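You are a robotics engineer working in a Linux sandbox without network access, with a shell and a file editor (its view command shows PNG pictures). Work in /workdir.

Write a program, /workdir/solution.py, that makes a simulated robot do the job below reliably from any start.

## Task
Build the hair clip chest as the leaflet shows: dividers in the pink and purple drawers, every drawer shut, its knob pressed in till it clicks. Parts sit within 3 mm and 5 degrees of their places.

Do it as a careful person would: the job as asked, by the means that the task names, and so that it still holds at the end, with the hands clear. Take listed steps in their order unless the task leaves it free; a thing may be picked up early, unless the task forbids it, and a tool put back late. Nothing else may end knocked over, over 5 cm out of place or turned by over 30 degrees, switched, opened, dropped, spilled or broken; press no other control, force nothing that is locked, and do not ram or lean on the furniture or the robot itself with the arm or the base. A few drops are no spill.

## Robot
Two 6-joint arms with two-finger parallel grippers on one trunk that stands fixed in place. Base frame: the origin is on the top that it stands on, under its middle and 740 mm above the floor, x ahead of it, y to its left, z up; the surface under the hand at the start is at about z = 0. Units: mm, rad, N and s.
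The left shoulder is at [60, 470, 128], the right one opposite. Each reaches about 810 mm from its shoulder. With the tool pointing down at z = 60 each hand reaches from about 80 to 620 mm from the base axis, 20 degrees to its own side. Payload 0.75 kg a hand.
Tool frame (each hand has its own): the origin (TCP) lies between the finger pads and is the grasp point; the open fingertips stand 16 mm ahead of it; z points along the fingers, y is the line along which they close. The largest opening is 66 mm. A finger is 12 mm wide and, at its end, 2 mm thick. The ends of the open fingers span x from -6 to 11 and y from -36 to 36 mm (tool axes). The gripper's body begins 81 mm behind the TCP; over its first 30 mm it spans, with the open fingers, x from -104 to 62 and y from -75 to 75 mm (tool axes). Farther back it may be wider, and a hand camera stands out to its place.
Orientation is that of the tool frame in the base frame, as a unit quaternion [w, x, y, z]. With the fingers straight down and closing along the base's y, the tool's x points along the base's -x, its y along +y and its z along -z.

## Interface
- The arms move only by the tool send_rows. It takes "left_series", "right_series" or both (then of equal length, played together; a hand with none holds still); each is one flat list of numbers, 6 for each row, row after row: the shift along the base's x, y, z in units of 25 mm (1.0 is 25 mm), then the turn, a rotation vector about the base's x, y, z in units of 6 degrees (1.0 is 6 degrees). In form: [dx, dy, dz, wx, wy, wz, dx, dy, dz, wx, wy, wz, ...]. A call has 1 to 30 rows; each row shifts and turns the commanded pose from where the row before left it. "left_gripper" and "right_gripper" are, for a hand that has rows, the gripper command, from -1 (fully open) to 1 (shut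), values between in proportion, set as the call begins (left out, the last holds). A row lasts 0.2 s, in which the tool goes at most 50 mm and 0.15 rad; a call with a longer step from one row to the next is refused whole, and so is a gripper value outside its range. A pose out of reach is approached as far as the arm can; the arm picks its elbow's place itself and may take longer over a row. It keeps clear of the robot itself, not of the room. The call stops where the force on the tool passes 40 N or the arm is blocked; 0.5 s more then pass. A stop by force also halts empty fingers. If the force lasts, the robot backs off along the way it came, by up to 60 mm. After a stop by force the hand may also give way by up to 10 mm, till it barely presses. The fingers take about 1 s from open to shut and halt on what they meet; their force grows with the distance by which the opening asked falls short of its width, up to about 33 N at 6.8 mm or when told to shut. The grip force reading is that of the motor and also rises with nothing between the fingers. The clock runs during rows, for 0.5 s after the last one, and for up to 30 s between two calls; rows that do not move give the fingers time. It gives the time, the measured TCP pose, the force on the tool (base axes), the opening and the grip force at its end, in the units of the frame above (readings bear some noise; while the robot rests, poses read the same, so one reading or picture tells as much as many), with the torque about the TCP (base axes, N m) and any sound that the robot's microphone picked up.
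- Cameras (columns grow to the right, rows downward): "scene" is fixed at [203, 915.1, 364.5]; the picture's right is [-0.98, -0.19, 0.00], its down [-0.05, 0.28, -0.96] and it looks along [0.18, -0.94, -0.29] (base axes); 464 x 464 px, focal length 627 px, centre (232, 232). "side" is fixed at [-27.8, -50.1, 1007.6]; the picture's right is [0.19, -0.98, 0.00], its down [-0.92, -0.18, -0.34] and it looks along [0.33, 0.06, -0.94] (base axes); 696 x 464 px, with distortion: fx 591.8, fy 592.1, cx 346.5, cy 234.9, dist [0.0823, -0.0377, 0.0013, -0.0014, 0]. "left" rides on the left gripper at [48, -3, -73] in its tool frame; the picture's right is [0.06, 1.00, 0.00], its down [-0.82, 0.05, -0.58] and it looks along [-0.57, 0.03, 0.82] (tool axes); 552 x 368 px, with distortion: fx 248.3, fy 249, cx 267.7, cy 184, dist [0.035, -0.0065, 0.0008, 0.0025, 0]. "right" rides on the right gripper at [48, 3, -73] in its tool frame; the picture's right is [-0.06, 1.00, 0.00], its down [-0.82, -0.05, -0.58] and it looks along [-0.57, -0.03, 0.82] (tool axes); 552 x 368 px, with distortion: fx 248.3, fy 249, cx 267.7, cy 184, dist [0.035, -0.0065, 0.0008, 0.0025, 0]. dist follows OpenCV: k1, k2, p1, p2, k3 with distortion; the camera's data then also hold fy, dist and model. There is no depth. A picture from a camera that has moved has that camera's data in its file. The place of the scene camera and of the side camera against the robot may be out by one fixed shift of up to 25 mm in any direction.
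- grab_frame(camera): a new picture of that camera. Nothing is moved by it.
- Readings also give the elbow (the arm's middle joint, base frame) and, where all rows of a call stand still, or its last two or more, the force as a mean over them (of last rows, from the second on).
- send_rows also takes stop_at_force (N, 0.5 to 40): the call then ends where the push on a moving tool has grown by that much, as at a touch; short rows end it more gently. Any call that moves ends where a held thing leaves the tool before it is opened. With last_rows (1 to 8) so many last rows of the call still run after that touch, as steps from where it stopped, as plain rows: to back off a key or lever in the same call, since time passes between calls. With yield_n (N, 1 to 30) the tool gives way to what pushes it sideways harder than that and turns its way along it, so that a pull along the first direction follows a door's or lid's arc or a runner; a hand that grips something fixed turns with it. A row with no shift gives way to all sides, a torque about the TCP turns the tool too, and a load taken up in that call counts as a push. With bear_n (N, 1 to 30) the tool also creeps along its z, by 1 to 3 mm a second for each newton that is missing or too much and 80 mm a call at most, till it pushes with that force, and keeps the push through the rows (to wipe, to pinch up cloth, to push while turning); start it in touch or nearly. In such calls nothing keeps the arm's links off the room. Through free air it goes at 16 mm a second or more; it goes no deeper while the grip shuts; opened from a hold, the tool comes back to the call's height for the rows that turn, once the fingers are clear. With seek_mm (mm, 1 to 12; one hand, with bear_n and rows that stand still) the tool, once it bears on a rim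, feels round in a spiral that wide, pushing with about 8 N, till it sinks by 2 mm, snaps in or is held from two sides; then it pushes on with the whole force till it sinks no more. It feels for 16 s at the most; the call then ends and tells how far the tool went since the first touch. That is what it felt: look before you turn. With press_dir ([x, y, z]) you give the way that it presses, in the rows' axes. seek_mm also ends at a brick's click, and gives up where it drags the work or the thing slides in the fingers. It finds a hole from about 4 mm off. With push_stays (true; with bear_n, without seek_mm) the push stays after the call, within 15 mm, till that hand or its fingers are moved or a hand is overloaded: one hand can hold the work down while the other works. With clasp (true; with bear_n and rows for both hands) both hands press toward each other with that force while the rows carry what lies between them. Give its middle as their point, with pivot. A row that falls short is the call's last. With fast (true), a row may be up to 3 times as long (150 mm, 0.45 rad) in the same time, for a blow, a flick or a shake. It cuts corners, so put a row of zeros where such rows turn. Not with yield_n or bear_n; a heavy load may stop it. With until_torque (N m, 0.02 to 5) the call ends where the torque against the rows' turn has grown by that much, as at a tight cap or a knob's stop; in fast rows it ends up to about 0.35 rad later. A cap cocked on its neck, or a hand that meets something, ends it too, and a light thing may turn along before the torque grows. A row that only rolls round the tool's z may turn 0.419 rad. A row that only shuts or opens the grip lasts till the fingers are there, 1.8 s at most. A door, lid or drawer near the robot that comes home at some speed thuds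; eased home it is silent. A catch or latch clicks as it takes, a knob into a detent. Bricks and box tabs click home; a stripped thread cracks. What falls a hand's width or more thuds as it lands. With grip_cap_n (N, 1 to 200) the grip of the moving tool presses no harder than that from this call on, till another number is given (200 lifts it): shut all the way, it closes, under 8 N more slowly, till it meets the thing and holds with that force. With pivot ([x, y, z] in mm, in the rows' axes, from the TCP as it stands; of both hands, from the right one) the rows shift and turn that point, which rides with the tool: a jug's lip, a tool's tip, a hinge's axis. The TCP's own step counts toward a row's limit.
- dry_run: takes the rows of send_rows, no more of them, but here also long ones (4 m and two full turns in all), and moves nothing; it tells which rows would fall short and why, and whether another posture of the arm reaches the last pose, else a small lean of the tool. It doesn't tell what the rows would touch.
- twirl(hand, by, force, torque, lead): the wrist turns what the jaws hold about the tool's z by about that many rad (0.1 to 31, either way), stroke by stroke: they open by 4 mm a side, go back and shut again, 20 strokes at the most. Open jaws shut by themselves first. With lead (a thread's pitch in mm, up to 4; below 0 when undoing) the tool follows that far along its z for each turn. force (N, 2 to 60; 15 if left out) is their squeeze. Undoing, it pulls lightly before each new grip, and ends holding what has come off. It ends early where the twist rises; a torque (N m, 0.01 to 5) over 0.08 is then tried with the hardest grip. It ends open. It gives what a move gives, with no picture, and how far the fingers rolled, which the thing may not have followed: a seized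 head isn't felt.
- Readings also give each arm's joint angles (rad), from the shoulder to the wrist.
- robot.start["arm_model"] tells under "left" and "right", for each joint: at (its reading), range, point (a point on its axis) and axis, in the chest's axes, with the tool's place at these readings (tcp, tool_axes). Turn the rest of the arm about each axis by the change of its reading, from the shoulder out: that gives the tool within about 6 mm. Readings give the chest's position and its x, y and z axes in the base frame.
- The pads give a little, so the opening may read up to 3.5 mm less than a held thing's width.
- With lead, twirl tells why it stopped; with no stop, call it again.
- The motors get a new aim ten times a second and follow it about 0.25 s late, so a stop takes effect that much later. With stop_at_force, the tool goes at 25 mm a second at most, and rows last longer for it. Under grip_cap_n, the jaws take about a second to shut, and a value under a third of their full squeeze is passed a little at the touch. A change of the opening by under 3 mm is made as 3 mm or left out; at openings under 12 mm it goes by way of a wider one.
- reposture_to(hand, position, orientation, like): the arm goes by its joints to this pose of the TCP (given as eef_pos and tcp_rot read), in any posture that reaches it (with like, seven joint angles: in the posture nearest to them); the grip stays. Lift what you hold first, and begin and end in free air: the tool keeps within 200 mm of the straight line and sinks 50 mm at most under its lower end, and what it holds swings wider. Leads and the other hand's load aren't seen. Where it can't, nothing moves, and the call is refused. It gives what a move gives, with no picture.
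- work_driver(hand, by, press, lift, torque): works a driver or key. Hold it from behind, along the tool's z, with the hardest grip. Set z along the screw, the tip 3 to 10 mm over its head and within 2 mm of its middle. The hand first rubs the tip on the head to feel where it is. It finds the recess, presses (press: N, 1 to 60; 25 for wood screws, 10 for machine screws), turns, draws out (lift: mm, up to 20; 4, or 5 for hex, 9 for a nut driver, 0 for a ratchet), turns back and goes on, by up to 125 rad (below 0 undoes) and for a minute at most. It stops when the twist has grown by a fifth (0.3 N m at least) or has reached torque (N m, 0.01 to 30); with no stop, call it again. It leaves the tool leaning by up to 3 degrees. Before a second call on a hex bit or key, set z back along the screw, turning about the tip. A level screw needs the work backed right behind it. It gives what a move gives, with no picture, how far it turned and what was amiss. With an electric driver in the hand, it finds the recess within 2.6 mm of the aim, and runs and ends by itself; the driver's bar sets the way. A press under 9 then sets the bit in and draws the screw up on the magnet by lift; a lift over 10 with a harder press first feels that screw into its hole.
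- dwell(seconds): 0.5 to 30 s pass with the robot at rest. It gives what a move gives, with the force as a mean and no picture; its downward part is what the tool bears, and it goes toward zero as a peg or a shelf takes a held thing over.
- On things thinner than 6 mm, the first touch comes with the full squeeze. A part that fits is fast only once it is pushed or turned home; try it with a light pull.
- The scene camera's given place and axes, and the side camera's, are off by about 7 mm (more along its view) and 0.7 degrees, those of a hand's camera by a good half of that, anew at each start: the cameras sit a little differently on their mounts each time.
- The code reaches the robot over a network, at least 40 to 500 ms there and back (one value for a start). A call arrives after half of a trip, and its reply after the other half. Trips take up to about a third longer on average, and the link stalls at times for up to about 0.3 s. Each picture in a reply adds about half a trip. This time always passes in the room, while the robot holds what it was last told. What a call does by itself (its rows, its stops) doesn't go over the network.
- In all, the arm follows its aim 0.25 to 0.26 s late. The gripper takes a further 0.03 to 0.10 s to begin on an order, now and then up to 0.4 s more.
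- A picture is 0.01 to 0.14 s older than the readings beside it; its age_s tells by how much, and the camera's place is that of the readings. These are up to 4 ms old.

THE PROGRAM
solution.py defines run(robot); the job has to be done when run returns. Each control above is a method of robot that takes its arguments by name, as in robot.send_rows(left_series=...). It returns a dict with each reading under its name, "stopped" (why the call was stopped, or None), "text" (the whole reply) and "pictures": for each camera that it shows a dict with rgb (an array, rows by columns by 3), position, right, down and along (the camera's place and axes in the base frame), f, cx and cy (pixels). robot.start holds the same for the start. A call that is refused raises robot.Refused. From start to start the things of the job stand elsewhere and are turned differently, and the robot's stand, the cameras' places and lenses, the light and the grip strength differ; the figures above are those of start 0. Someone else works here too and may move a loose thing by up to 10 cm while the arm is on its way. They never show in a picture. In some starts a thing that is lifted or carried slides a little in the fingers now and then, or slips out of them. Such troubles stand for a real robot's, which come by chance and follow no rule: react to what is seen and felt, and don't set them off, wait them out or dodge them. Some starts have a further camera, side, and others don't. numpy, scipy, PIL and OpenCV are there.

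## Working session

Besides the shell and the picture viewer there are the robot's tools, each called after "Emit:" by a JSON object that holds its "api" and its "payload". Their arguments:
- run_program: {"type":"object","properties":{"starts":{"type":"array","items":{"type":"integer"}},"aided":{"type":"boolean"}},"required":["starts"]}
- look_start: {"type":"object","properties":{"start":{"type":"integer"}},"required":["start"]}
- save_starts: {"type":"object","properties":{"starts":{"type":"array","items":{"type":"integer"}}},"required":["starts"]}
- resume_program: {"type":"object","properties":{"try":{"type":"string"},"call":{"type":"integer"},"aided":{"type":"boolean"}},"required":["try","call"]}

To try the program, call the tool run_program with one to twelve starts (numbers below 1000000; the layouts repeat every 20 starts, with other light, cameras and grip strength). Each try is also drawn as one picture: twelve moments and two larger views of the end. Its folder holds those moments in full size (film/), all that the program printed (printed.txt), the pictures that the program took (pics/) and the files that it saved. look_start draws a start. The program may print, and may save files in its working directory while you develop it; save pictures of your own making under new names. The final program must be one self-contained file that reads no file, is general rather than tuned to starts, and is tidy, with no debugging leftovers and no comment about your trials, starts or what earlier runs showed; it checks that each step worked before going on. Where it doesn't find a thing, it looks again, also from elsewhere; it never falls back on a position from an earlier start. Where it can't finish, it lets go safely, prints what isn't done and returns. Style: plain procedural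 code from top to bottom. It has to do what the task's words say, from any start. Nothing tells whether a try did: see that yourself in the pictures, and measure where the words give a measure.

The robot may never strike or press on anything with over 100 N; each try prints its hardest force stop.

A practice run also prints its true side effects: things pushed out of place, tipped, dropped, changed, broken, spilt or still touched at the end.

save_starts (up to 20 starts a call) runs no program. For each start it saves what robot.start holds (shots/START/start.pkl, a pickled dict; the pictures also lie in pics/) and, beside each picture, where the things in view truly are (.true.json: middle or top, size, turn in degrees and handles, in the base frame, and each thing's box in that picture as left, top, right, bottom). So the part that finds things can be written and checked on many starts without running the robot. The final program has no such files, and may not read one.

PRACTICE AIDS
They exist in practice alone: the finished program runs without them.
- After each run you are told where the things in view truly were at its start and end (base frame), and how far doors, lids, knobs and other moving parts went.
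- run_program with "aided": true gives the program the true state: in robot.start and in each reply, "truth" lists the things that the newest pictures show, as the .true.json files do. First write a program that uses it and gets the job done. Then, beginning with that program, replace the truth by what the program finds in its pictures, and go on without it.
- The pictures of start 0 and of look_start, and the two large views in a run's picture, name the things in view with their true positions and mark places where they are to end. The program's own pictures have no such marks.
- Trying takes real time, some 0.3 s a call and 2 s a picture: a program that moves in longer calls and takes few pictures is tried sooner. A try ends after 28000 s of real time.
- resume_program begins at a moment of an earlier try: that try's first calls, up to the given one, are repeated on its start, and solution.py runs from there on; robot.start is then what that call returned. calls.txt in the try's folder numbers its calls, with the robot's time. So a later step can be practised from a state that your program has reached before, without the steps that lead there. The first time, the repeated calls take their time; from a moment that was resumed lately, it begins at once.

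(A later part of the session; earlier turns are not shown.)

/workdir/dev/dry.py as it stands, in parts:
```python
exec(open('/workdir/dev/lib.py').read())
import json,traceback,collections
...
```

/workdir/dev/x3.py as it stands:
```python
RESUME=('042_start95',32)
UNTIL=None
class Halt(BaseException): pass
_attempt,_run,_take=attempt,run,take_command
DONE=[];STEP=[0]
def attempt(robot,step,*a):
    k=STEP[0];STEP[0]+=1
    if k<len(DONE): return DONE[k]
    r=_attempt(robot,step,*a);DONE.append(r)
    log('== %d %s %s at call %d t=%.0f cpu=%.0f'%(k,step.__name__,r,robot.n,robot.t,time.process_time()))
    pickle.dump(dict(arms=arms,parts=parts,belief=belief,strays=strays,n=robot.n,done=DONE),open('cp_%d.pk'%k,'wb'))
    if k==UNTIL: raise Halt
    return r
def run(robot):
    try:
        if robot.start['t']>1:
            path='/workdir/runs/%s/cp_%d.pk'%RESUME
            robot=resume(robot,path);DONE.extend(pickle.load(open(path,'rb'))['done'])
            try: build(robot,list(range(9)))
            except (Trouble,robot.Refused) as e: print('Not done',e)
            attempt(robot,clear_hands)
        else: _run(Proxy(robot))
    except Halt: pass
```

View /workdir/v/a.jpg

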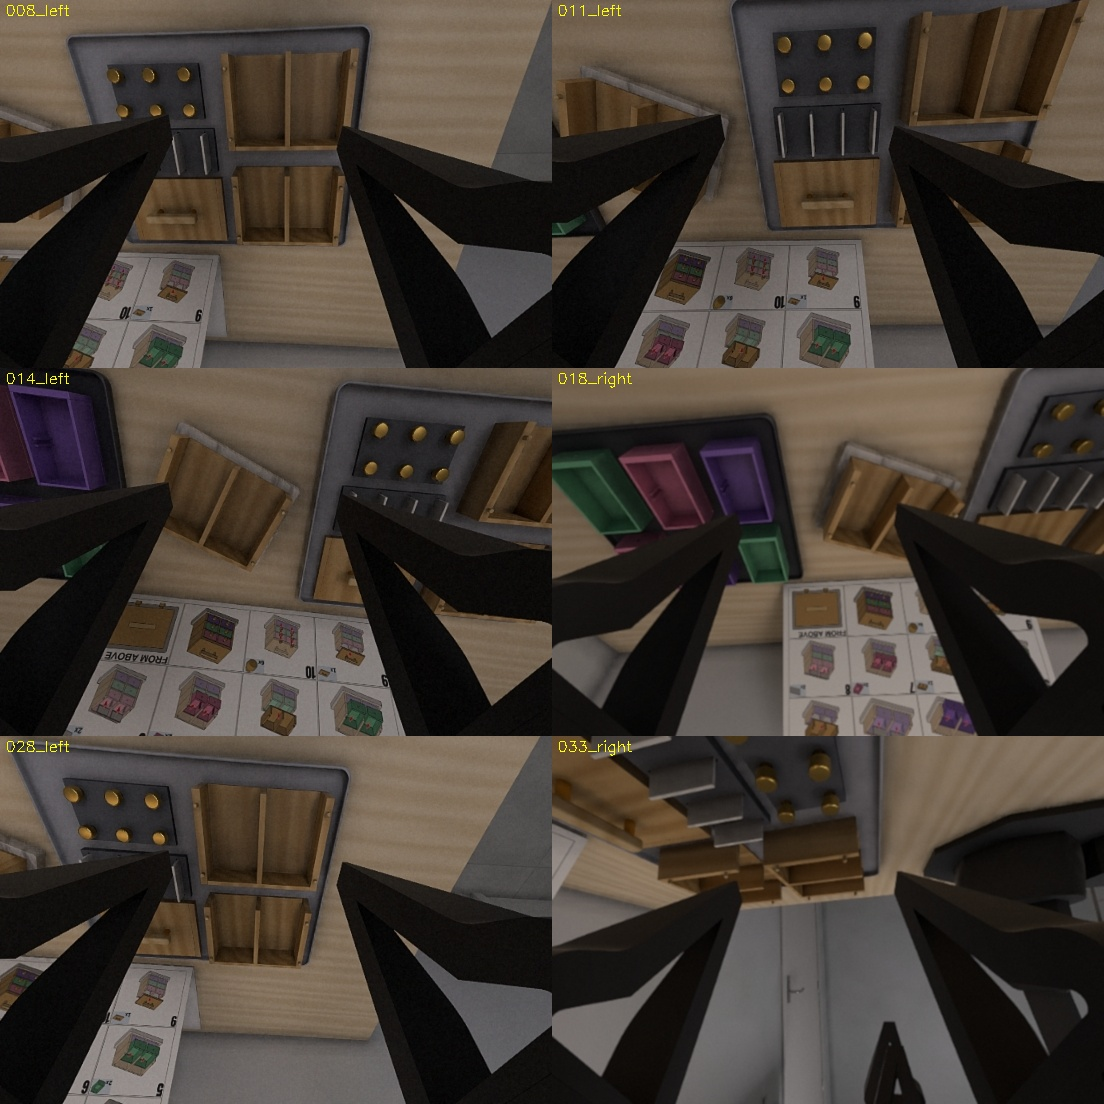

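View /workdir/runs/059_start164/film.png

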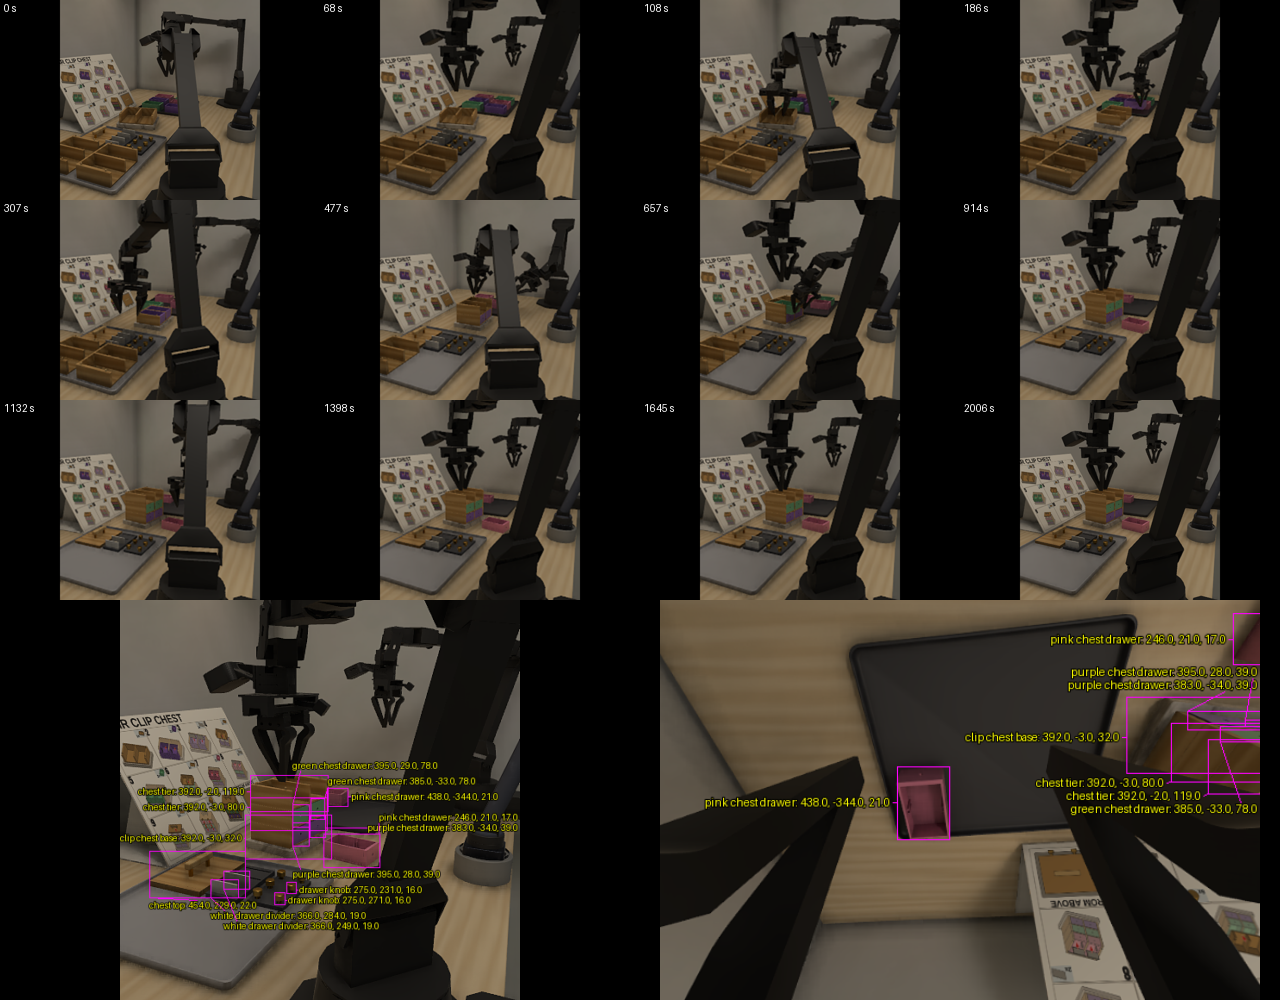

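```bash
cd /workdir; cat dev/dbg.py; cat dev/lib.py; ls runs/059_start164/pics | grep png | tr '\n' ' '; cat runs/059_start164/printed.txt; du -sh runs; df -h /workdir | tail -1
```

```text
import pickle,time,sys
np.set_printoptions(precision=2,suppress=True,linewidth=200)
def bright(a):
    a=a.astype(float); return np.clip(255*(a/np.percentile(a,99.5))**0.8,0,255).astype(np.uint8)
def draw(view,fits,k=1.5,mask=True):
    im=cv2.resize(bright(view['rgb'][:,:,::-1]),None,fx=k,fy=k,interpolation=cv2.INTER_CUBIC)
    if mask:
        for c in cv2.findContours((~view['free']).astype(np.uint8),cv2.RETR_LIST,cv2.CHAIN_APPROX_SIMPLE)[0]: cv2.polylines(im,[(c*k).astype(np.int32)],True,(255,255,0))
    for f in fits:
        if not f: continue
        for u,m in zip(f['pixels'],f['matched']): cv2.circle(im,tuple(np.round(((u+.5)*k-.5)*8).astype(int)),8,(0,255,0) if m>.4 else (0,0,255),-1,cv2.LINE_AA,3)
        cv2.putText(im,'%s %.2f'%(f['kind'][:3],f['quality']),tuple((f['pixels'].mean(0)*k-(30,0)).astype(int)),0,.45,(255,0,0),1,cv2.LINE_AA)
    return im
def sheet(ims,cols=2,path='/workdir/v/a.jpg'):
    ims=list(ims)+[ims[0]*0]*(-len(ims)%cols);cv2.imwrite(path,np.vstack([np.hstack(ims[i:i+cols]) for i in range(0,len(ims),cols)]))
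def kind_of(n):
    for k in('base','tier','top','divider','purple','green','pink','knob'):
        if k in n: return k
def truth_pose(t): return shift(t['centre'][0],t['centre'][1],t['foot_top_z'][0])@spin(Z,t['yaw'])
def reset(s):
    arms.clear();parts.clear();belief.clear();set_up_arms(s);set_up_filter(s)

LOGF=[]
def log(*a):
    if not LOGF: LOGF.append(open('out.txt','w'))
    print(*a,file=LOGF[0],flush=True)
def snap(view,fits,name):
    cv2.imwrite(name+'.jpg',draw(view,fits))
def keep(view,name):
    pickle.dump(dict(pic={k:view[k] for k in('rgb','f','fy','cx','cy','dist','hand')},arms=arms,parts=parts,belief=belief),open(name+'.pkl','wb'))
def see_all(robot,h,name,kinds=('base','tier','purple','green','pink')):
    v=look(robot,h);F=[];msg=''
    share=lambda n:in_view(v,carry(expect(h,n)[0],shape(parts[n]['kind'])['edges'][:,:3])).mean()
    for n in sorted(parts,key=lambda n:-share(n)):
        T=expect(h,n)[0]
        if share(n)<.35 or T[2,3]>380 or parts[n]['kind'] not in kinds: continue
        f=measure(v,n);F.append(f)
        if f:
            msg+=' %s %.2f (%.1f)'%(n,f['quality'],norm(carry(f['pose'],(0,0,20))-carry(T,(0,0,20))))
            if f['quality']>.6: absorb(h,n,f)
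    log(name,h,msg);snap(v,F,name);keep(v,name);return v
def from_truth(s):
    c={}
    for t in sorted(s['truth'],key=lambda t:(round(t['centre'][0]/60),t['centre'][1])):
        k=kind_of(t['name']);c[k]=c.get(k,0)+1
        put(k+('' if k in('base','top') else str(c[k])),truth_pose(t),sigmas(np.array([7,7,.5]),np.array([.2,.2,2])),k)
NOTE=dict(view=None,fits={},n=0,save=True)
def note(view,name,slack,fit):
    if view is not NOTE['view']:
        NOTE.update(view=view,fits={},n=getattr(NOTE.get('robot'),'n',NOTE['n']+1))
        if NOTE['save']: keep(view,'%04d'%NOTE['n'])
    NOTE['fits'][name]=fit
    h=view['hand']
    log('    [%d %s] %s s%g'%(NOTE['n'],h[0],name,slack),'none' if not fit else 'q%.2f n%d chi%.0f'%(fit['quality'],fit['support'],surprise(h,name,fit)),step_to(expect(h,name)[0],fit['pose'])*[1,1,1,57,57,57] if fit else '')
    if NOTE['save']: cv2.imwrite('%04d.jpg'%NOTE['n'],draw(view,NOTE['fits'].values()))
class Proxy:
    def __init__(s,r,n=0): s.r=r;s.n=n;s.start=r.start;s.Refused=r.Refused;NOTE['robot']=s;s.last=r.start;s.t=0
    def __getattr__(s,k):
        def f(**a):
            s.n+=1;x=getattr(s.r,k)(**a);s.last=x;s.t=x.get('t',s.t)
            if x.get('truth'): s.truth=x['truth']
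            if x['stopped']: log('  STOP',s.n,x['stopped'])
            for l in x['text'].split('\n'):
                if l and k!='grab_frame' and not l.startswith(('t:','left_','right_','chest ','left joints allow','right joints allow','stops so far','stopped in')): log('  TEXT',s.n,l)
            return x
        return f
def checkpoint(robot,tag):
    log('== %s at call %d t=%.0f cpu=%.0f'%(tag,robot.n,robot.t,time.process_time()))
    pickle.dump(dict(arms=arms,parts=parts,belief=belief,strays=strays,n=robot.n),open('cp_%s.pk'%tag,'wb'))
def resume(robot,path):
    d=pickle.load(open(path,'rb'))
    for a,k in((arms,'arms'),(parts,'parts'),(belief,'belief')): a.clear();a.update(d[k])
    strays.update(d.get('strays',{}))
    for p in parts.values(): p.setdefault('carrier',None)
    if parts['base']['built']: shape('base')['edges']=shape('base')['edges'][shape('base')['edges'][:,2]>PLINTH+.1]
    return Proxy(robot,d['n'])
import glob
for _f in sorted(glob.glob('/workdir/src/[a-y]_*.py'))+['/workdir/dev/dbg.py']: exec(compile(open(_f).read(),_f,'exec'))
def restore(path):
    d=pickle.load(open(path,'rb'))
    for a,k in((arms,'arms'),(parts,'parts'),(belief,'belief')): a.clear();a.update(d[k])
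    return make_view(d['pic']['hand'],d['pic'])
000_left.png 000_right.png 000_scene.png 000_side.png 008_left.png 011_left.png 014_left.png 018_right.png 021_right.png 024_right.png 028_left.png 032_right.png 038_left.png 041_left.png 066_left.png 070_right.png 072_right.png 075_right.png 082_right.png 084_right.png 090_right.png 098_right.png 100_right.png 102_right.png 105_right.png 113_right.png 115_right.png 124_right.png 131_right.png 134_left.png 137_left.png 140_left.png 146_left.png 148_left.png 153_left.png 160_left.png 164_left.png 167_left.png 170_left.png 173_left.png 180_left.png 182_left.png 187_left.png 193_left.png 197_left.png 200_left.png 202_left.png 206_left.png 213_right.png 216_left.png 217_right.png 219_right.png 228_right.png 232_right.png 236_right.png 238_right.png 240_right.png 247_right.png 249_right.png 255_right.png 263_right.png 270_right.png 284_right.png 286_right.png 298_right.png 300_right.png 302_right.png 304_right.png 311_right.png 313_right.png 319_right.png 326_right.png 328_right.png 330_right.png 332_right.png 340_right.png 342_right.png 348_right.png 355_right.png 359_left.png 361_left.png 364_left.png 370_right.png 373_left.png 374_right.png 376_right.png 382_right.png 385_right.png 389_right.png 392_right.png 395_right.png 408_right.png 411_right.png 415_left.png 418_left.png 431_right.png 433_right.png 437_left.png 440_left.png 453_right.png 455_right.png 459_left.png 462_left.png 479_right.png 481_right.png 485_left.png 489_left.png 502_right.png 504_right.png 509_left.png 512_left.png 522_right.png 524_right.png 528_left.png 532_left.png 542_right.png 544_right.png 548_left.png 551_left.png 567_right.png 569_right.png 573_left.png 576_left.png 588_right.png 590_right.png 594_left.png 597_left.png 608_right.png 610_right.png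 614_left.png 617_left.png 630_right.png 632_right.png 637_left.png 640_left.png 655_right.png 657_right.png 661_left.png 664_left.png 676_right.png 678_right.png 682_left.png 685_left.png 698_right.png 700_right.png 704_left.png 707_left.png 718_right.png 720_right.png 725_left.png 728_left.png 743_right.png 745_right.png 749_left.png 752_left.png 763_right.png 765_right.png 769_left.png 772_left.png 783_right.png 785_right.png 789_left.png 792_left.png 803_right.png 805_right.png 809_left.png 812_left.png Trouble: green 2 sticks
Trouble: green 2 is not where it was
Trouble: no pink part can be taken
Trouble: no pink part can be taken
Trouble: no pink part can be taken
Trouble: no pink part can be taken
Trouble: no pink part can be taken
Not done: pink drawers, their dividers, top, knobs
17G	runs
/dev/vda        252G   19G   63G  23% /
```

```bash
cd /workdir; cat > dev/pics.py <<'E'
import sys,cv2,numpy as np,glob
d=glob.glob('/workdir/runs/%s*'%sys.argv[1])[0]
ims=[]
for n in sys.argv[2:]:
    f=glob.glob('%s/pics/%03d_*.png'%(d,int(n)))[0]
    a=cv2.imread(f).astype(float);a=np.clip(255*(a/np.percentile(a,99.5))**.8,0,255).astype(np.uint8)
    cv2.putText(a,f.split('/')[-1],(5,15),0,.5,(0,255,255),1);ims.append(a)
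ims+=[ims[0]*0]*(len(ims)%2)
cv2.imwrite('/workdir/v/a.jpg',np.vstack([np.hstack(ims[i:i+2]) for i in range(0,len(ims),2)]))
E
python3 dev/pics.py 059_start164 270 284 286 298 300 302 304 311; sed -n 235,300p runs/059_start164/calls.txt | tr '\n' ';'
```

```text
235 561.6 s send_rows;236 566.0 s send_rows;237 567.9 s send_rows;238 569.1 s reposture_to;239 571.0 s dwell;240 574.2 s send_rows;241 575.3 s reposture_to;242 579.0 s send_rows;243 579.5 s grab_frame;244 582.3 s send_rows;245 582.7 s grab_frame;246 585.1 s send_rows;247 586.2 s reposture_to;248 588.1 s dwell;249 590.1 s send_rows;250 591.2 s reposture_to;251 596.4 s send_rows;252 599.4 s send_rows;253 600.7 s send_rows;254 603.2 s send_rows;255 606.9 s send_rows;256 607.3 s grab_frame;257 611.6 s send_rows;258 612.0 s grab_frame;259 616.8 s send_rows;260 617.2 s grab_frame;261 620.0 s send_rows;262 620.5 s grab_frame;263 623.3 s send_rows;264 624.8 s send_rows;265 626.9 s send_rows;266 629.5 s send_rows;267 635.3 s send_rows;268 635.7 s grab_frame;269 638.9 s send_rows;270 639.3 s grab_frame;271 641.4 s send_rows;272 642.9 s send_rows;273 645.2 s send_rows;274 649.8 s send_rows;275 652.0 s send_rows;276 652.4 s grab_frame;277 656.9 s send_rows;278 658.8 s send_rows;279 662.7 s send_rows;280 665.9 s send_rows;281 668.0 s send_rows;282 668.5 s grab_frame;283 673.9 s send_rows;284 674.3 s grab_frame;285 678.7 s send_rows;286 679.1 s grab_frame;287 681.7 s send_rows;288 682.1 s grab_frame;289 685.0 s send_rows;290 686.5 s send_rows;291 688.0 s send_rows;292 690.2 s send_rows;293 692.7 s send_rows;294 699.2 s send_rows;295 699.6 s grab_frame;296 702.5 s send_rows;297 703.0 s grab_frame;298 704.9 s send_rows;299 706.4 s send_rows;300 709.0 s send_rows;
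```

View /workdir/v/a.jpg

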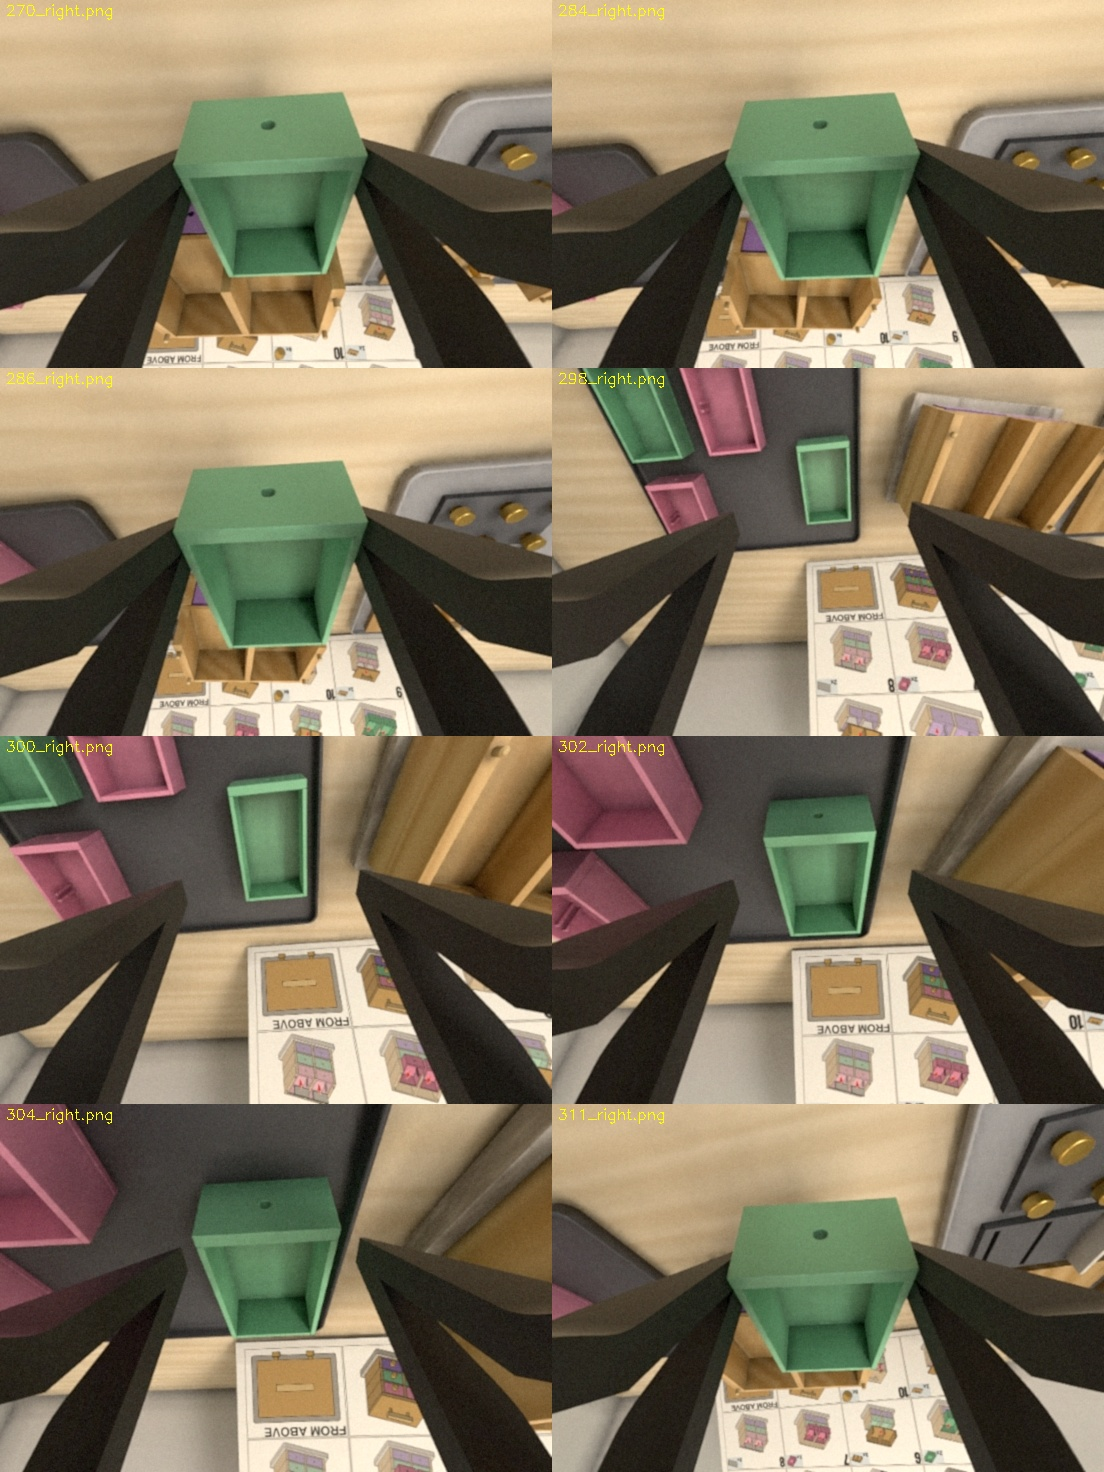

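```bash
cd /workdir; python3 dev/pics.py 059_start164 232 240 247 249 255 263;  sed -n 205,240p runs/059_start164/calls.txt | tr '\n' ';'; cat runs/059_start164/pics/255_right.json
```

```text
205 505.8 s send_rows;206 508.3 s send_rows;207 514.2 s send_rows;208 514.7 s grab_frame;209 517.9 s send_rows;210 518.4 s grab_frame;211 520.3 s send_rows;212 521.8 s send_rows;213 523.4 s send_rows;214 525.9 s send_rows;215 528.0 s send_rows;216 528.5 s grab_frame;217 530.7 s send_rows;218 532.2 s send_rows;219 533.8 s send_rows;220 535.3 s send_rows;221 537.8 s send_rows;222 539.9 s send_rows;223 540.4 s grab_frame;224 542.5 s send_rows;225 544.1 s send_rows;226 545.6 s send_rows;227 547.1 s send_rows;228 549.7 s send_rows;229 551.8 s send_rows;230 552.2 s grab_frame;231 554.6 s send_rows;232 556.2 s send_rows;233 557.8 s send_rows;234 559.3 s send_rows;235 561.6 s send_rows;236 566.0 s send_rows;237 567.9 s send_rows;238 569.1 s reposture_to;239 571.0 s dwell;240 574.2 s send_rows;{"position": [152.3, 33.2, 151.7], "right": [0.0588, 0.9982, 0.0075], "down": [0.6795, -0.0455, 0.7322], "along": [0.7313, -0.0379, -0.6811], "f": 248.3, "cx": 267.7, "cy": 184.0, "fy": 249.0, "dist": [0.035, -0.0065, 0.0008, 0.0025, 0], "model": "radial", "age_s": 0.033}
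```

View /workdir/v/a.jpg

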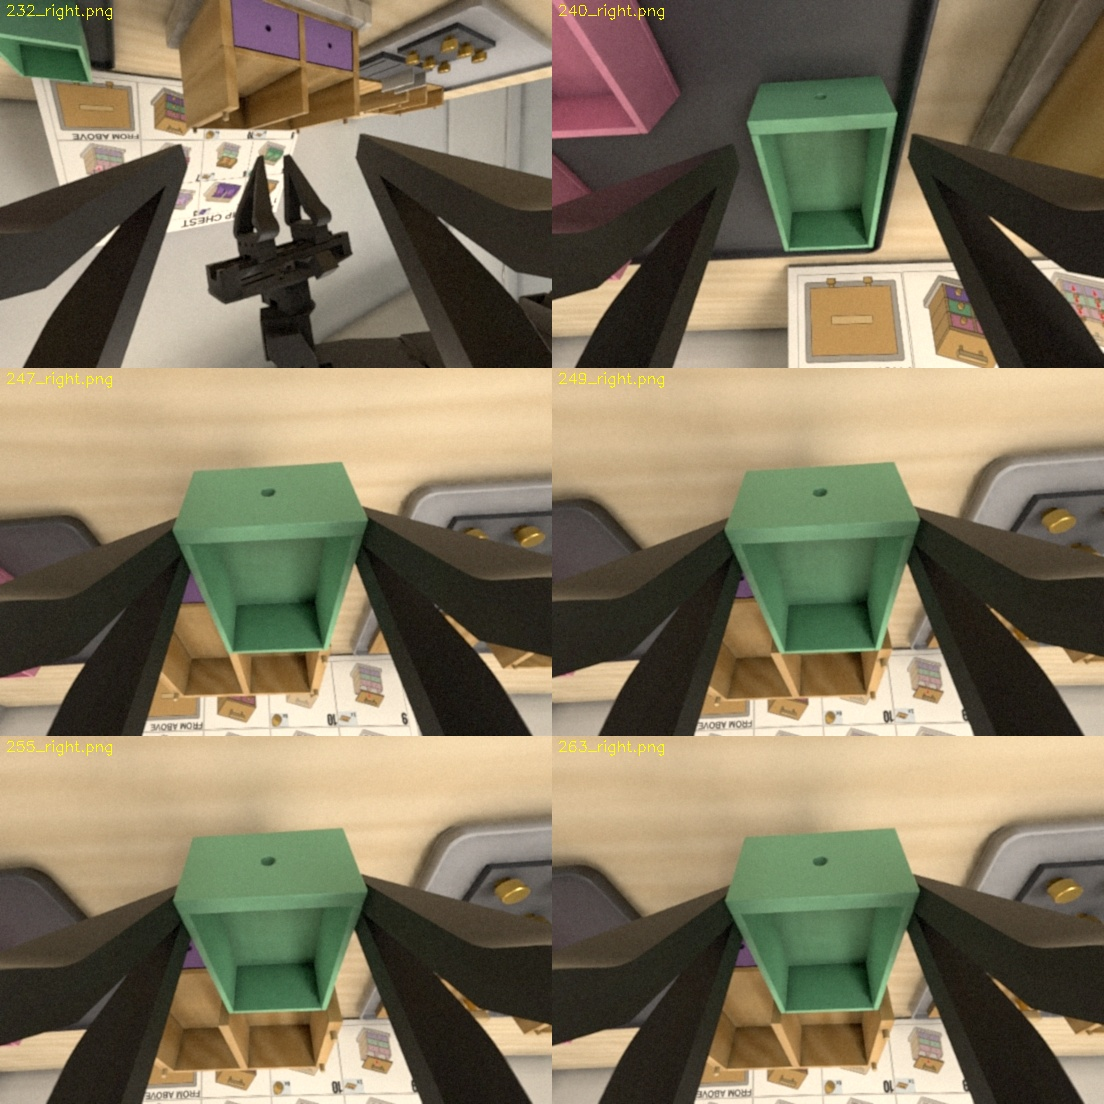

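```bash
cd /workdir; cat > dev/mk.sh <<'E'
#!/bin/bash
cd /workdir; cat src/[a-y]_*.py dev/dbg.py dev/$1.py | sed 's/quality=matched.sum() \/ edge\["size"\].sum())/quality=matched.sum() \/ edge["size"].sum(), kind=kind, pixels=pixels, matched=matched \/ edge["size"])/' > solution.py; python3 -m py_compile solution.py
E
python3 - <<'E'
s=open('/workdir/dev/lib.py').read()
s=s.replace("exec(compile(open(_f).read(),_f,'exec'))","exec(compile(open(_f).read().replace('quality=matched.sum() / edge[\"size\"].sum())','quality=matched.sum() / edge[\"size\"].sum(), kind=kind, pixels=pixels, matched=matched / edge[\"size\"])'),_f,'exec'))")
open('/workdir/dev/lib.py','w').write(s)
E
sed -i 's/^UNTIL=None/UNTIL=13/' dev/x3.py; bash dev/mk.sh x3; grep -n "kind=kind, pixels" solution.py | cut -c1-60; grep -n "log(\|note(" src/*.py | cut -c1-170
```

```text
775:                quality=matched.sum() / edge["size"].sum
src/b_arm.py:158:        log('    fr d', hand, *np.r_[path[-1], sense, (path[-1] - arm["q"]) * 1000, arm["trim"] * 1000].round(2))
src/b_arm.py:179:    log('    fr i', hand, *np.r_[q, sense, (q + step - arm["q"]) * 1000, arm["trim"] * 1000].round(2))
src/b_arm.py:265:        log('    settle', miss)
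src/d_vis.py:48:    L = np.log(blur(rgb, 1.0) + 6)
src/d_vis.py:139:    light = np.log(blur(view["rgb"].max(2), 2.0) + 30)
src/e_filter.py:210:        note(view, name, slack, fit)
src/e_filter.py:222:        log('    moved', name, slack)
src/e_filter.py:372:            note(view, name, -1, fit)
src/e_filter.py:387:        note(view, name, 0, fit)
src/f_hands.py:236:        log('  rest', merit, other)
src/f_hands.py:255:        log('  raked', step_to(tool(hand), goal))
src/f_hands.py:277:    log('  pick miss', name, step_to(tool(hand), goal) * [1, 1, 1, 57, 57, 57])
src/f_hands.py:330:    log('  plan', totals.min(), i, k)
src/f_hands.py:342:            note(view, name, 0, measure(view, name))
src/f_hands.py:360:    log('  aside', name, hand, where(name)[:3].ravel(), place[:3].ravel(), grip[1])
src/f_hands.py:407:    log('  before', stand, turn_of(inverse(mouth) @ where(name)) * 57.3, aside)
src/f_hands.py:423:        log('  pressed', offset(name, at(), point))
src/f_hands.py:426:            log('  borne', offset(name, at(), point))
src/g_steps.py:54:        log('  base', offset("base", route[-1]), share, hand)
src/g_steps.py:72:        log('  base end', offset("base", spot), where("base")[:3, 3], heading(where("base")))
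src/g_steps.py:107:    log('  slid', offset(name, at(28), rear), turn_of(inverse(at(0)) @ where(name)) * 57.3)
src/g_steps.py:130:    log('  home', step_to(at(0) @ tip, tool(hand)))
src/g_steps.py:136:    log('  end', offset(name, at(0)), turn_of(inverse(at(0)) @ where(name)) * 57.3)
src/g_steps.py:158:        log('  rise', rise)
src/g_steps.py:163:    log('  in', offset(name, at(0)))
src/g_steps.py:180:    log('  end', seen, offset(name, where(drawer) @ DIVIDER_PLACE), turn_of(inverse(where(drawer)) @ where(name)) * 57.3)
src/g_steps.py:196:        log('  touch', touch)
src/g_steps.py:239:    log('  home', offset(name, at(0)), turn_of(inverse(at(0)) @ where(name)) * 57.3, gap_under(name, storey))
src/g_steps.py:252:    log('  end', offset(name, where(storey) @ seat_on(storey)), gap_under(name, storey))
src/g_steps.py:278:    log('  held', step_to(at(0), tool(hand)))
src/g_steps.py:316:            log('  wipe', offset(name, mouth), target)
src/g_steps.py:319:                log('  sunk', offset(name, mouth))
src/g_steps.py:335:        log('  push', force, gone)
src/g_steps.py:339:    log('  pushed', force, clicked())
src/g_steps.py:365:        log('  unclicked', pin_depth(name, drawer))
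src/g_steps.py:395:    log('  end', offset(name, where(storey)), out)
src/g_steps.py:420:            log('TROUBLE', trouble)
```

Emit:
{"api": "run_program", "payload": {"starts": [162,164], "aided": true}}

```text
start 162: the program ran to its end; ended at 257 s after 122 calls; force stops 0; side effects: dc drawer1 is still touched; picture: runs/060_start162/film.png
truly, at the start (base frame, mm): clip chest base middle [370.0, 22.0, 32.0], turned -113.0 degrees; chest tier middle [307.0, 385.0, 27.0], turned -90.0 degrees; chest tier middle [439.0, 385.0, 27.0], turned -90.0 degrees; chest top middle [454.0, 228.0, 22.0], turned -90.0 degrees; purple chest drawer middle [439.0, -238.0, 21.0], turned -90.0 degrees; white drawer divider middle [366.0, 283.0, 19.0], turned 0.0 degrees; purple chest drawer middle [319.0, -152.0, 21.0], turned -90.0 degrees; white drawer divider middle [366.0, 248.0, 19.0], turned 0.0 degrees; green chest drawer middle [319.0, -324.0, 21.0], turned -90.0 degrees; green chest drawer middle [439.0, -152.0, 21.0], turned -90.0 degrees; pink chest drawer middle [319.0, -238.0, 21.0], turned -90.0 degrees; white drawer divider middle [366.0, 213.0, 19.0], turned 0.0 degrees; pink chest drawer middle [439.0, -324.0, 21.0], turned -90.0 degrees; white drawer divider middle [366.0, 178.0, 19.0], turned 0.0 degrees; drawer knob middle [275.0, 270.0, 16.0], turned 90.0 degrees; drawer knob middle [275.0, 230.0, 16.0], turned 90.0 degrees
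truly, at the end (base frame, mm): clip chest base middle [370.0, 22.0, 32.0], turned -113.0 degrees; chest tier middle [341.0, 407.0, 27.0], turned -91.0 degrees; chest tier middle [452.0, 412.0, 27.0], turned -93.0 degrees; chest top middle [458.0, 255.0, 22.0], turned -93.0 degrees; purple chest drawer middle [439.0, -238.0, 21.0], turned -90.0 degrees; white drawer divider middle [373.0, 315.0, 19.0], turned -3.0 degrees; purple chest drawer middle [199.0, 423.0, 124.0], turned -88.0 degrees; white drawer divider middle [371.0, 280.0, 19.0], turned -3.0 degrees; green chest drawer middle [319.0, -324.0, 21.0], turned -90.0 degrees; green chest drawer middle [439.0, -152.0, 21.0], turned -90.0 degrees; pink chest drawer middle [319.0, -238.0, 21.0], turned -90.0 degrees; white drawer divider middle [369.0, 245.0, 19.0], turned -3.0 degrees; pink chest drawer middle [439.0, -324.0, 21.0], turned -90.0 degrees; white drawer divider middle [367.0, 210.0, 19.0], turned -3.0 degrees; drawer knob middle [282.0, 307.0, 16.0], turned 87.0 degrees; drawer knob middle [279.0, 267.0, 16.0], turned 87.0 degrees
Trouble: the arm fell short
Trouble: the arm fell short
Trouble: the arm fell short
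Trouble: the arm fell short
Trouble: the arm fell short
Trouble: the arm fell short
Trouble: the arm fell short
Not done: purple drawers, their dividers, first tier, green drawers, second tier, pink drawers, their dividers, top, knobs
Trouble: the arm fell short
Trouble: the arm fell short
Trouble: the arm fell short
Trouble: the arm fell short
Trouble: the arm fell short
Trouble: the arm fell short
Trouble: the arm fell short
The hands could not be cleared.

start 164: the program ran to its end; ended at 541 s after 222 calls; force stops 0; side effects: none; picture: runs/060_start164/film.png
truly, at the start (base frame, mm): clip chest base middle [401.0, 36.0, 32.0], turned -166.0 degrees; chest tier middle [307.0, 385.0, 27.0], turned -90.0 degrees; chest tier middle [439.0, 385.0, 27.0], turned -90.0 degrees; chest top middle [454.0, 228.0, 22.0], turned -90.0 degrees; purple chest drawer middle [435.0, -258.0, 21.0], turned -88.0 degrees; white drawer divider middle [366.0, 283.0, 19.0], turned 0.0 degrees; purple chest drawer middle [313.0, -176.0, 21.0], turned -88.0 degrees; white drawer divider middle [366.0, 248.0, 19.0], turned 0.0 degrees; green chest drawer middle [318.0, -348.0, 21.0], turned -88.0 degrees; green chest drawer middle [432.0, -172.0, 21.0], turned -88.0 degrees; pink chest drawer middle [315.0, -262.0, 21.0], turned -88.0 degrees; white drawer divider middle [366.0, 213.0, 19.0], turned 0.0 degrees; pink chest drawer middle [438.0, -344.0, 21.0], turned -88.0 degrees; white drawer divider middle [366.0, 178.0, 19.0], turned 0.0 degrees; drawer knob middle [275.0, 270.0, 16.0], turned 90.0 degrees; drawer knob middle [275.0, 230.0, 16.0], turned 90.0 degrees
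truly, at the end (base frame, mm): clip chest base middle [345.0, -2.0, 32.0], turned -90.0 degrees; chest tier middle [345.0, -3.0, 80.0], turned -90.0 degrees; chest tier middle [439.0, 385.0, 27.0], turned -90.0 degrees; chest top middle [454.0, 228.0, 22.0], turned -90.0 degrees; purple chest drawer middle [343.0, -33.0, 39.0], turned -90.0 degrees; white drawer divider middle [366.0, 283.0, 19.0], turned 0.0 degrees; purple chest drawer middle [341.0, 29.0, 39.0], turned -90.0 degrees; white drawer divider middle [366.0, 248.0, 19.0], turned 0.0 degrees; green chest drawer middle [318.0, -348.0, 21.0], turned -88.0 degrees; green chest drawer middle [343.0, 29.0, 78.0], turned -90.0 degrees; pink chest drawer middle [315.0, -262.0, 21.0], turned -88.0 degrees; white drawer divider middle [346.0, -33.0, 40.0], turned 90.0 degrees; pink chest drawer middle [438.0, -344.0, 21.0], turned -88.0 degrees; white drawer divider middle [344.0, 29.0, 40.0], turned 89.0 degrees; drawer knob middle [275.0, 270.0, 16.0], turned 90.0 degrees; drawer knob middle [275.0, 230.0, 16.0], turned 90.0 degrees
```

```bash
cd /workdir; sed -n '/== 11/,$p' runs/060_start164/out.txt | grep -v "fr [di]" | cut -c1-170; echo; grep -v "fr [di]" runs/060_start162/out.txt | head -70 | cut -c1-170
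```

```text
== 11 check_on None at call 195 t=473 cpu=40
    [198 r] green 2 s-1 q0.88 n136 chi1 [ 0.   -0.47  1.54  0.19 -0.02 -0.  ]
    [200 r] green 2 s0 q0.77 n155 chi2 [-0.07  0.69 -0.17  0.23  0.19 -0.04]
    [202 r] green 2 s0 q0.76 n176 chi1 [ 0.28  0.13  0.12 -0.04  0.04 -0.06]
    settle [ 0.63 -0.36  0.73]
    settle [ 0.25 -0.22  0.56]
  pick miss green 2 [ 0.22 -0.19  0.57  0.12  0.14 -0.05]
    [208 r] green 2 s0 q0.64 n138 chi0 [ 0.23  0.77  0.06  0.25 -0.21 -0.12]
    [208 r] green 2 s3 q0.65 n138 chi0 [ 0.23  0.78  0.05  0.25 -0.22 -0.12]
    [208 r] green 2 s9 q0.65 n138 chi0 [ 0.23  0.77  0.05  0.25 -0.22 -0.13]
    [208 r] tier 1 s0 q0.81 n51 chi3 [ 0.3  -0.74 -0.11  0.14  0.08 -0.05]
    [210 r] tier 1 s0 q0.82 n69 chi4 [-0.04  0.05 -0.26  0.23  0.06  0.18]
    [210 r] green 2 s0 q0.65 n140 chi0 [-0.02 -0.03  0.05  0.05  0.09  0.03]
    settle [-3.36  0.44  1.13]
    settle [ 0.04 -1.83  0.2 ]
    settle [ 0.46  0.23 -0.06]
  before [ 0.23 -2.04  0.02] [-0.07 -0.18  0.11] [0. 0. 0.]
  pressed [-0.4   3.8  -0.65]
  slid [0.69 0.55 3.54] [0.13 0.01 0.06]
== 12 put_drawer green 2 at call 215 t=523 cpu=42
    [216 r] tier 1 s0 q0.81 n138 chi9 [ 0.87  0.16  0.7   0.01 -0.1   0.17]
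    [216 r] green 2 s0 q0.68 n159 chi2 [-0.36 -0.97 -0.13  0.43  0.2  -0.12]
    [216 r] green 2 s3 q0.69 n160 chi2 [-0.36 -0.98 -0.13  0.43  0.2  -0.12]
  home [ 0.21  1.97 -2.16 -0.01  0.    0.  ]
    [222 r] tier 1 s0 q0.70 n148 chi7 [-0.66  0.28  0.14 -0.18  0.38  0.04]
    [222 r] green 2 s0 q0.79 n115 chi6 [-0.03  0.91 -0.92  0.22 -0.07  0.06]
    [222 r] green 2 s3 q0.79 n115 chi6 [-0.03  0.91 -0.92  0.22 -0.07  0.06]
  end [-0.06  0.63 -0.53] [ 0.12 -0.03  0.05]
== 13 shut_drawer None at call 222 t=540 cpu=43

    [6 l] base s-1 q0.80 n154 chi7 [ -1.09   1.61 -13.25   2.36   4.16   0.08]
    [6 l] tier 1 s-1 q0.87 n111 chi57 [ 25.91 -23.37  13.77  -1.21   0.04  -0.38]
    [6 l] tier 1 s-1 q0.87 n111 chi57 [ 26.73 -24.04  13.77  -1.19   0.04  -0.36]
    [6 l] top s-1 q0.94 n45 chi25 [-28.85  19.15  14.05  -0.32   0.81  -0.25]
    [6 l] divider 1 s-1 q0.93 n16 chi0 [-15.91  -0.31   0.28  -0.05  -0.06   2.43]
    [6 l] divider 2 s-1 q0.97 n10 chi0 [ 0.91  1.11  0.13 -0.01  0.    7.52]
    [6 l] knob 1 s-1 q0.94 n7 chi1 [ 0.17 -0.38 -0.1   0.   -0.   -0.35]
    [6 l] knob 2 s-1 q0.97 n7 chi0 [-0.15 -0.25  0.01  0.    0.01  0.12]
    [6 l] knob 3 s-1 q0.93 n7 chi1 [ 0.53 -0.62 -0.09  0.    0.    0.05]
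    [6 l] knob 4 s-1 q0.85 n6 chi1 [ 1.07 -0.36 -0.16 -0.   -0.   -0.11]
    [6 l] knob 5 s-1 q0.96 n3 chi0 [ 1.26  0.9  -0.12 -0.01 -0.   -0.31]
    [8 l] top s0 q0.95 n67 chi22 [ 4.98 18.86  3.71  1.05 -0.49 -0.  ]
    [8 l] base s0 q0.82 n189 chi22 [ -3.59 -18.09   0.25  -1.12   0.86   0.19]
    [8 l] divider 3 s-1 q0.94 n15 chi0 [ 1.87  0.03  0.03 -0.    0.01 -1.11]
    [8 l] divider 4 s-1 q0.92 n15 chi0 [-2.24 -0.26 -0.04  0.01 -0.01 -0.59]
    [8 l] knob 6 s-1 q0.96 n7 chi1 [ 0.1   0.44  0.03 -0.01 -0.01  0.07]
    [10 l] tier 1 s-1 q0.91 n118 chi131 [  6.29 -12.96  23.33  -0.61   0.48  -0.58]
    [10 l] tier 1 s-1 q0.91 n118 chi131 [  6.08 -13.01  23.33  -0.62   0.47   0.48]
    [13 r] purple 1 s-1 q0.86 n97 chi1 [ 1.32  1.6  -3.94 -1.89 -0.8   0.01]
    [13 r] green 1 s-1 q0.65 n80 chi3 [ 3.51  1.22 -3.56 -0.35  0.02 -0.39]
    [13 r] green 2 s-1 q0.66 n50 chi1 [ 1.53  3.12 -0.63 -0.19  0.04  0.14]
    [13 r] pink 1 s-1 q0.84 n98 chi0 [-0.18 -0.25  0.33 -0.06 -0.07 -0.16]
    [13 r] tier 1 s-1 q0.78 n97 chi83 [ 8.55 -8.41 17.15 -0.18  0.48  0.01]
    [13 r] tier 1 s-1 q0.78 n97 chi82 [ 4.86 -5.78 17.12 -0.17  0.48  0.02]
    [15 r] pink 1 s0 q0.85 n83 chi7 [-3.06 -3.95  3.44  0.06  1.03 -0.12]
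    [15 r] green 1 s0 q0.85 n82 chi5 [-0.97 -0.57  1.06  0.06 -0.3  -0.24]
    [15 r] purple 1 s0 q0.77 n83 chi7 [ 0.87  0.02 -0.76  0.05  0.1  -0.13]
    [15 r] green 2 s0 q0.69 n69 chi14 [ 0.08 -0.4  -1.1  -0.12  0.62  0.14]
    [15 r] purple 2 s-1 q0.78 n70 chi1 [ 0.08  0.7  -1.53 -0.19  0.02  0.11]
    [15 r] pink 2 s-1 q0.80 n61 chi4 [ 1.02  1.45 -2.66  0.14 -0.06 -0.02]
    [17 r] purple 1 s0 q0.87 n117 chi4 [ 0.55 -1.4  -2.57 -0.35  0.09 -0.1 ]
    [17 r] green 1 s0 q0.84 n83 chi6 [-0.42  0.06  1.37 -0.07  0.1  -0.14]
    [17 r] pink 1 s0 q0.84 n76 chi2 [ 0.03  0.03  0.2   0.06  0.28 -0.13]
    [17 r] pink 2 s0 q0.76 n69 chi3 [-0.65 -0.58  1.13  0.01  0.05 -0.2 ]
== 0 survey None at call 17 t=55 cpu=21
    [20 l] base s-1 q0.82 n158 chi4 [ 0.03  0.64 -2.39 -0.54  0.12 -0.  ]
    [23 r] base s0 q0.61 n80 chi14 [-6.4  -0.18 -4.81  0.08  0.54 -0.17]
    [26 l] base s0 q0.90 n164 chi62 [ 2.42  6.25 -1.07 -0.8  -0.04  0.19]
    moved base 2
    [29 l] base s0 q0.82 n125 chi41 [ 0.51  2.42 -1.57 -0.4   0.02  0.04]
    moved base 1
    settle [-0.19  1.24  1.18]
    settle [ 0.21 -0.66  0.01]
  pick miss base [ 0.18 -0.71  0.02 -0.16  0.12  0.14]
  base [-1.16 -1.11 -5.96] 1 left
    [40 l] base s-1 q0.84 n178 chi1 [-0.    0.17 -0.68 -0.12  0.08 -0.  ]
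  base end [ -3.34 -10.04  -0.16] [335.96 406.66  -0.16] -90.27083336818211
== 1 place_base None at call 40 t=110 cpu=27
    [43 r] purple 2 s0 q0.75 n70 chi4 [ 0.8   0.67  0.41 -0.28  0.01  0.01]
    [43 r] purple 1 s-1 q0.92 n137 chi1 [-0.07 -0.99  2.91  0.14  0.13 -0.01]
  plan 3.052581607656468 0 7
  aside purple 1 left [   0.02    1.     -0.    319.83   -1.      0.02   -0.   -150.16   -0.      0.      1.      6.62] [ -0.     1.     0.   186.01  -1.    -0.    -0.   
    [46 l] purple 1 s0 q0.79 n166 chi36 [ 8.92 -0.31  7.19 -0.33 -0.1  -1.17]
    moved purple 1 2
    [49 l] purple 1 s0 q0.88 n160 chi2 [-0.83  0.17 -0.53 -0.07  0.18  0.11]
    settle [ 0.1  -0.04  1.08]
    settle [ 1.82 -0.2   0.56]
    settle [ 0.27  1.43 -0.36]
    settle [-0.28  0.    0.57]
  pick miss purple 1 [-0.26 -0.06  0.57 -0.25 -0.08  0.09]
  TEXT 56 left hand out of reach, approached as far as the arm can: row 30 (row 30: the arm would meet the robot's body; short by 6.0 mm and 0.017 rad)
TROUBLE the arm fell short
  TEXT 62 left hand out of reach, approached as far as the arm can: row 3 (row 3: the arm would meet the robot's body; short by 14.0 mm and 0.017 rad)
TROUBLE the arm fell short
  TEXT 68 left hand out of reach, approached as far as the arm can: row 2 (row 2: the arm would meet the robot's body; short by 3.0 mm and 0.0 rad)
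  TEXT 69 left hand out of reach, approached as far as the arm can: row 2 (row 2: the arm would meet the robot's body; short by 12.0 mm and 0.017 rad)
TROUBLE the arm fell short
  TEXT 76 left hand out of reach, approached as far as the arm can: row 3 (row 3: the arm would meet the robot's body; short by 14.0 mm and 0.017 rad)
TROUBLE the arm fell short
  TEXT 82 left hand out of reach, approached as far as the arm can: row 3 (row 3: the arm would meet the robot's body; short by 16.0 mm and 0.017 rad)
```

```bash
cd /workdir; ls runs | wc -l; for r in runs/0[3-6]*; do f=$(ls $r/000[5-9].pkl $r/001[0-9].pkl 2>/dev/null | wc -l); [ $f -gt 2 ] && echo -n "$(basename $r):$f "; done; echo; ls shots | wc -l
```

```text
169
035_start21:6 035_start22:6 035_start23:6 035_start31:6 035_start34:6 035_start37:7 036_start21:6 036_start22:6 036_start23:6 036_start31:6 036_start34:6 036_start37:7 037_start40:7 037_start44:6 037_start47:6 037_start48:6 037_start49:6 037_start50:7 037_start51:6 037_start53:6 037_start56:6 037_start57:7 041_start61:6 041_start62:6 041_start63:6 041_start65:6 041_start66:6 041_start68:6 041_start69:6 041_start72:6 041_start74:6 041_start75:6 041_start78:6 041_start79:6 042_start80:6 042_start81:6 042_start84:6 042_start87:6 042_start89:6 042_start90:6 042_start91:6 042_start93:6 042_start95:6 042_start96:6 042_start97:6 042_start98:6 046_start100:6 046_start101:6 046_start102:6 046_start103:6 046_start105:6 046_start106:6 046_start108:6 046_start109:6 046_start110:6 046_start112:6 046_start115:6 046_start117:6 049_start0:6 049_start1:6 049_start2:6 049_start3:6 049_start4:6 049_start5:6 050_start0:6 050_start2:6 050_start3:6 050_start4:6 050_start5:6 051_start0:6 051_start2:6 051_start3:6 051_start4:6 056_start0:6 056_start1:6 056_start2:6 056_start3:6 056_start4:6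 057_start2:6 057_start5:6 057_start8:6 058_start144:6 058_start149:6 058_start150:6 058_start151:6 058_start153:6 058_start158:6 060_start162:6 060_start164:6 
21
```

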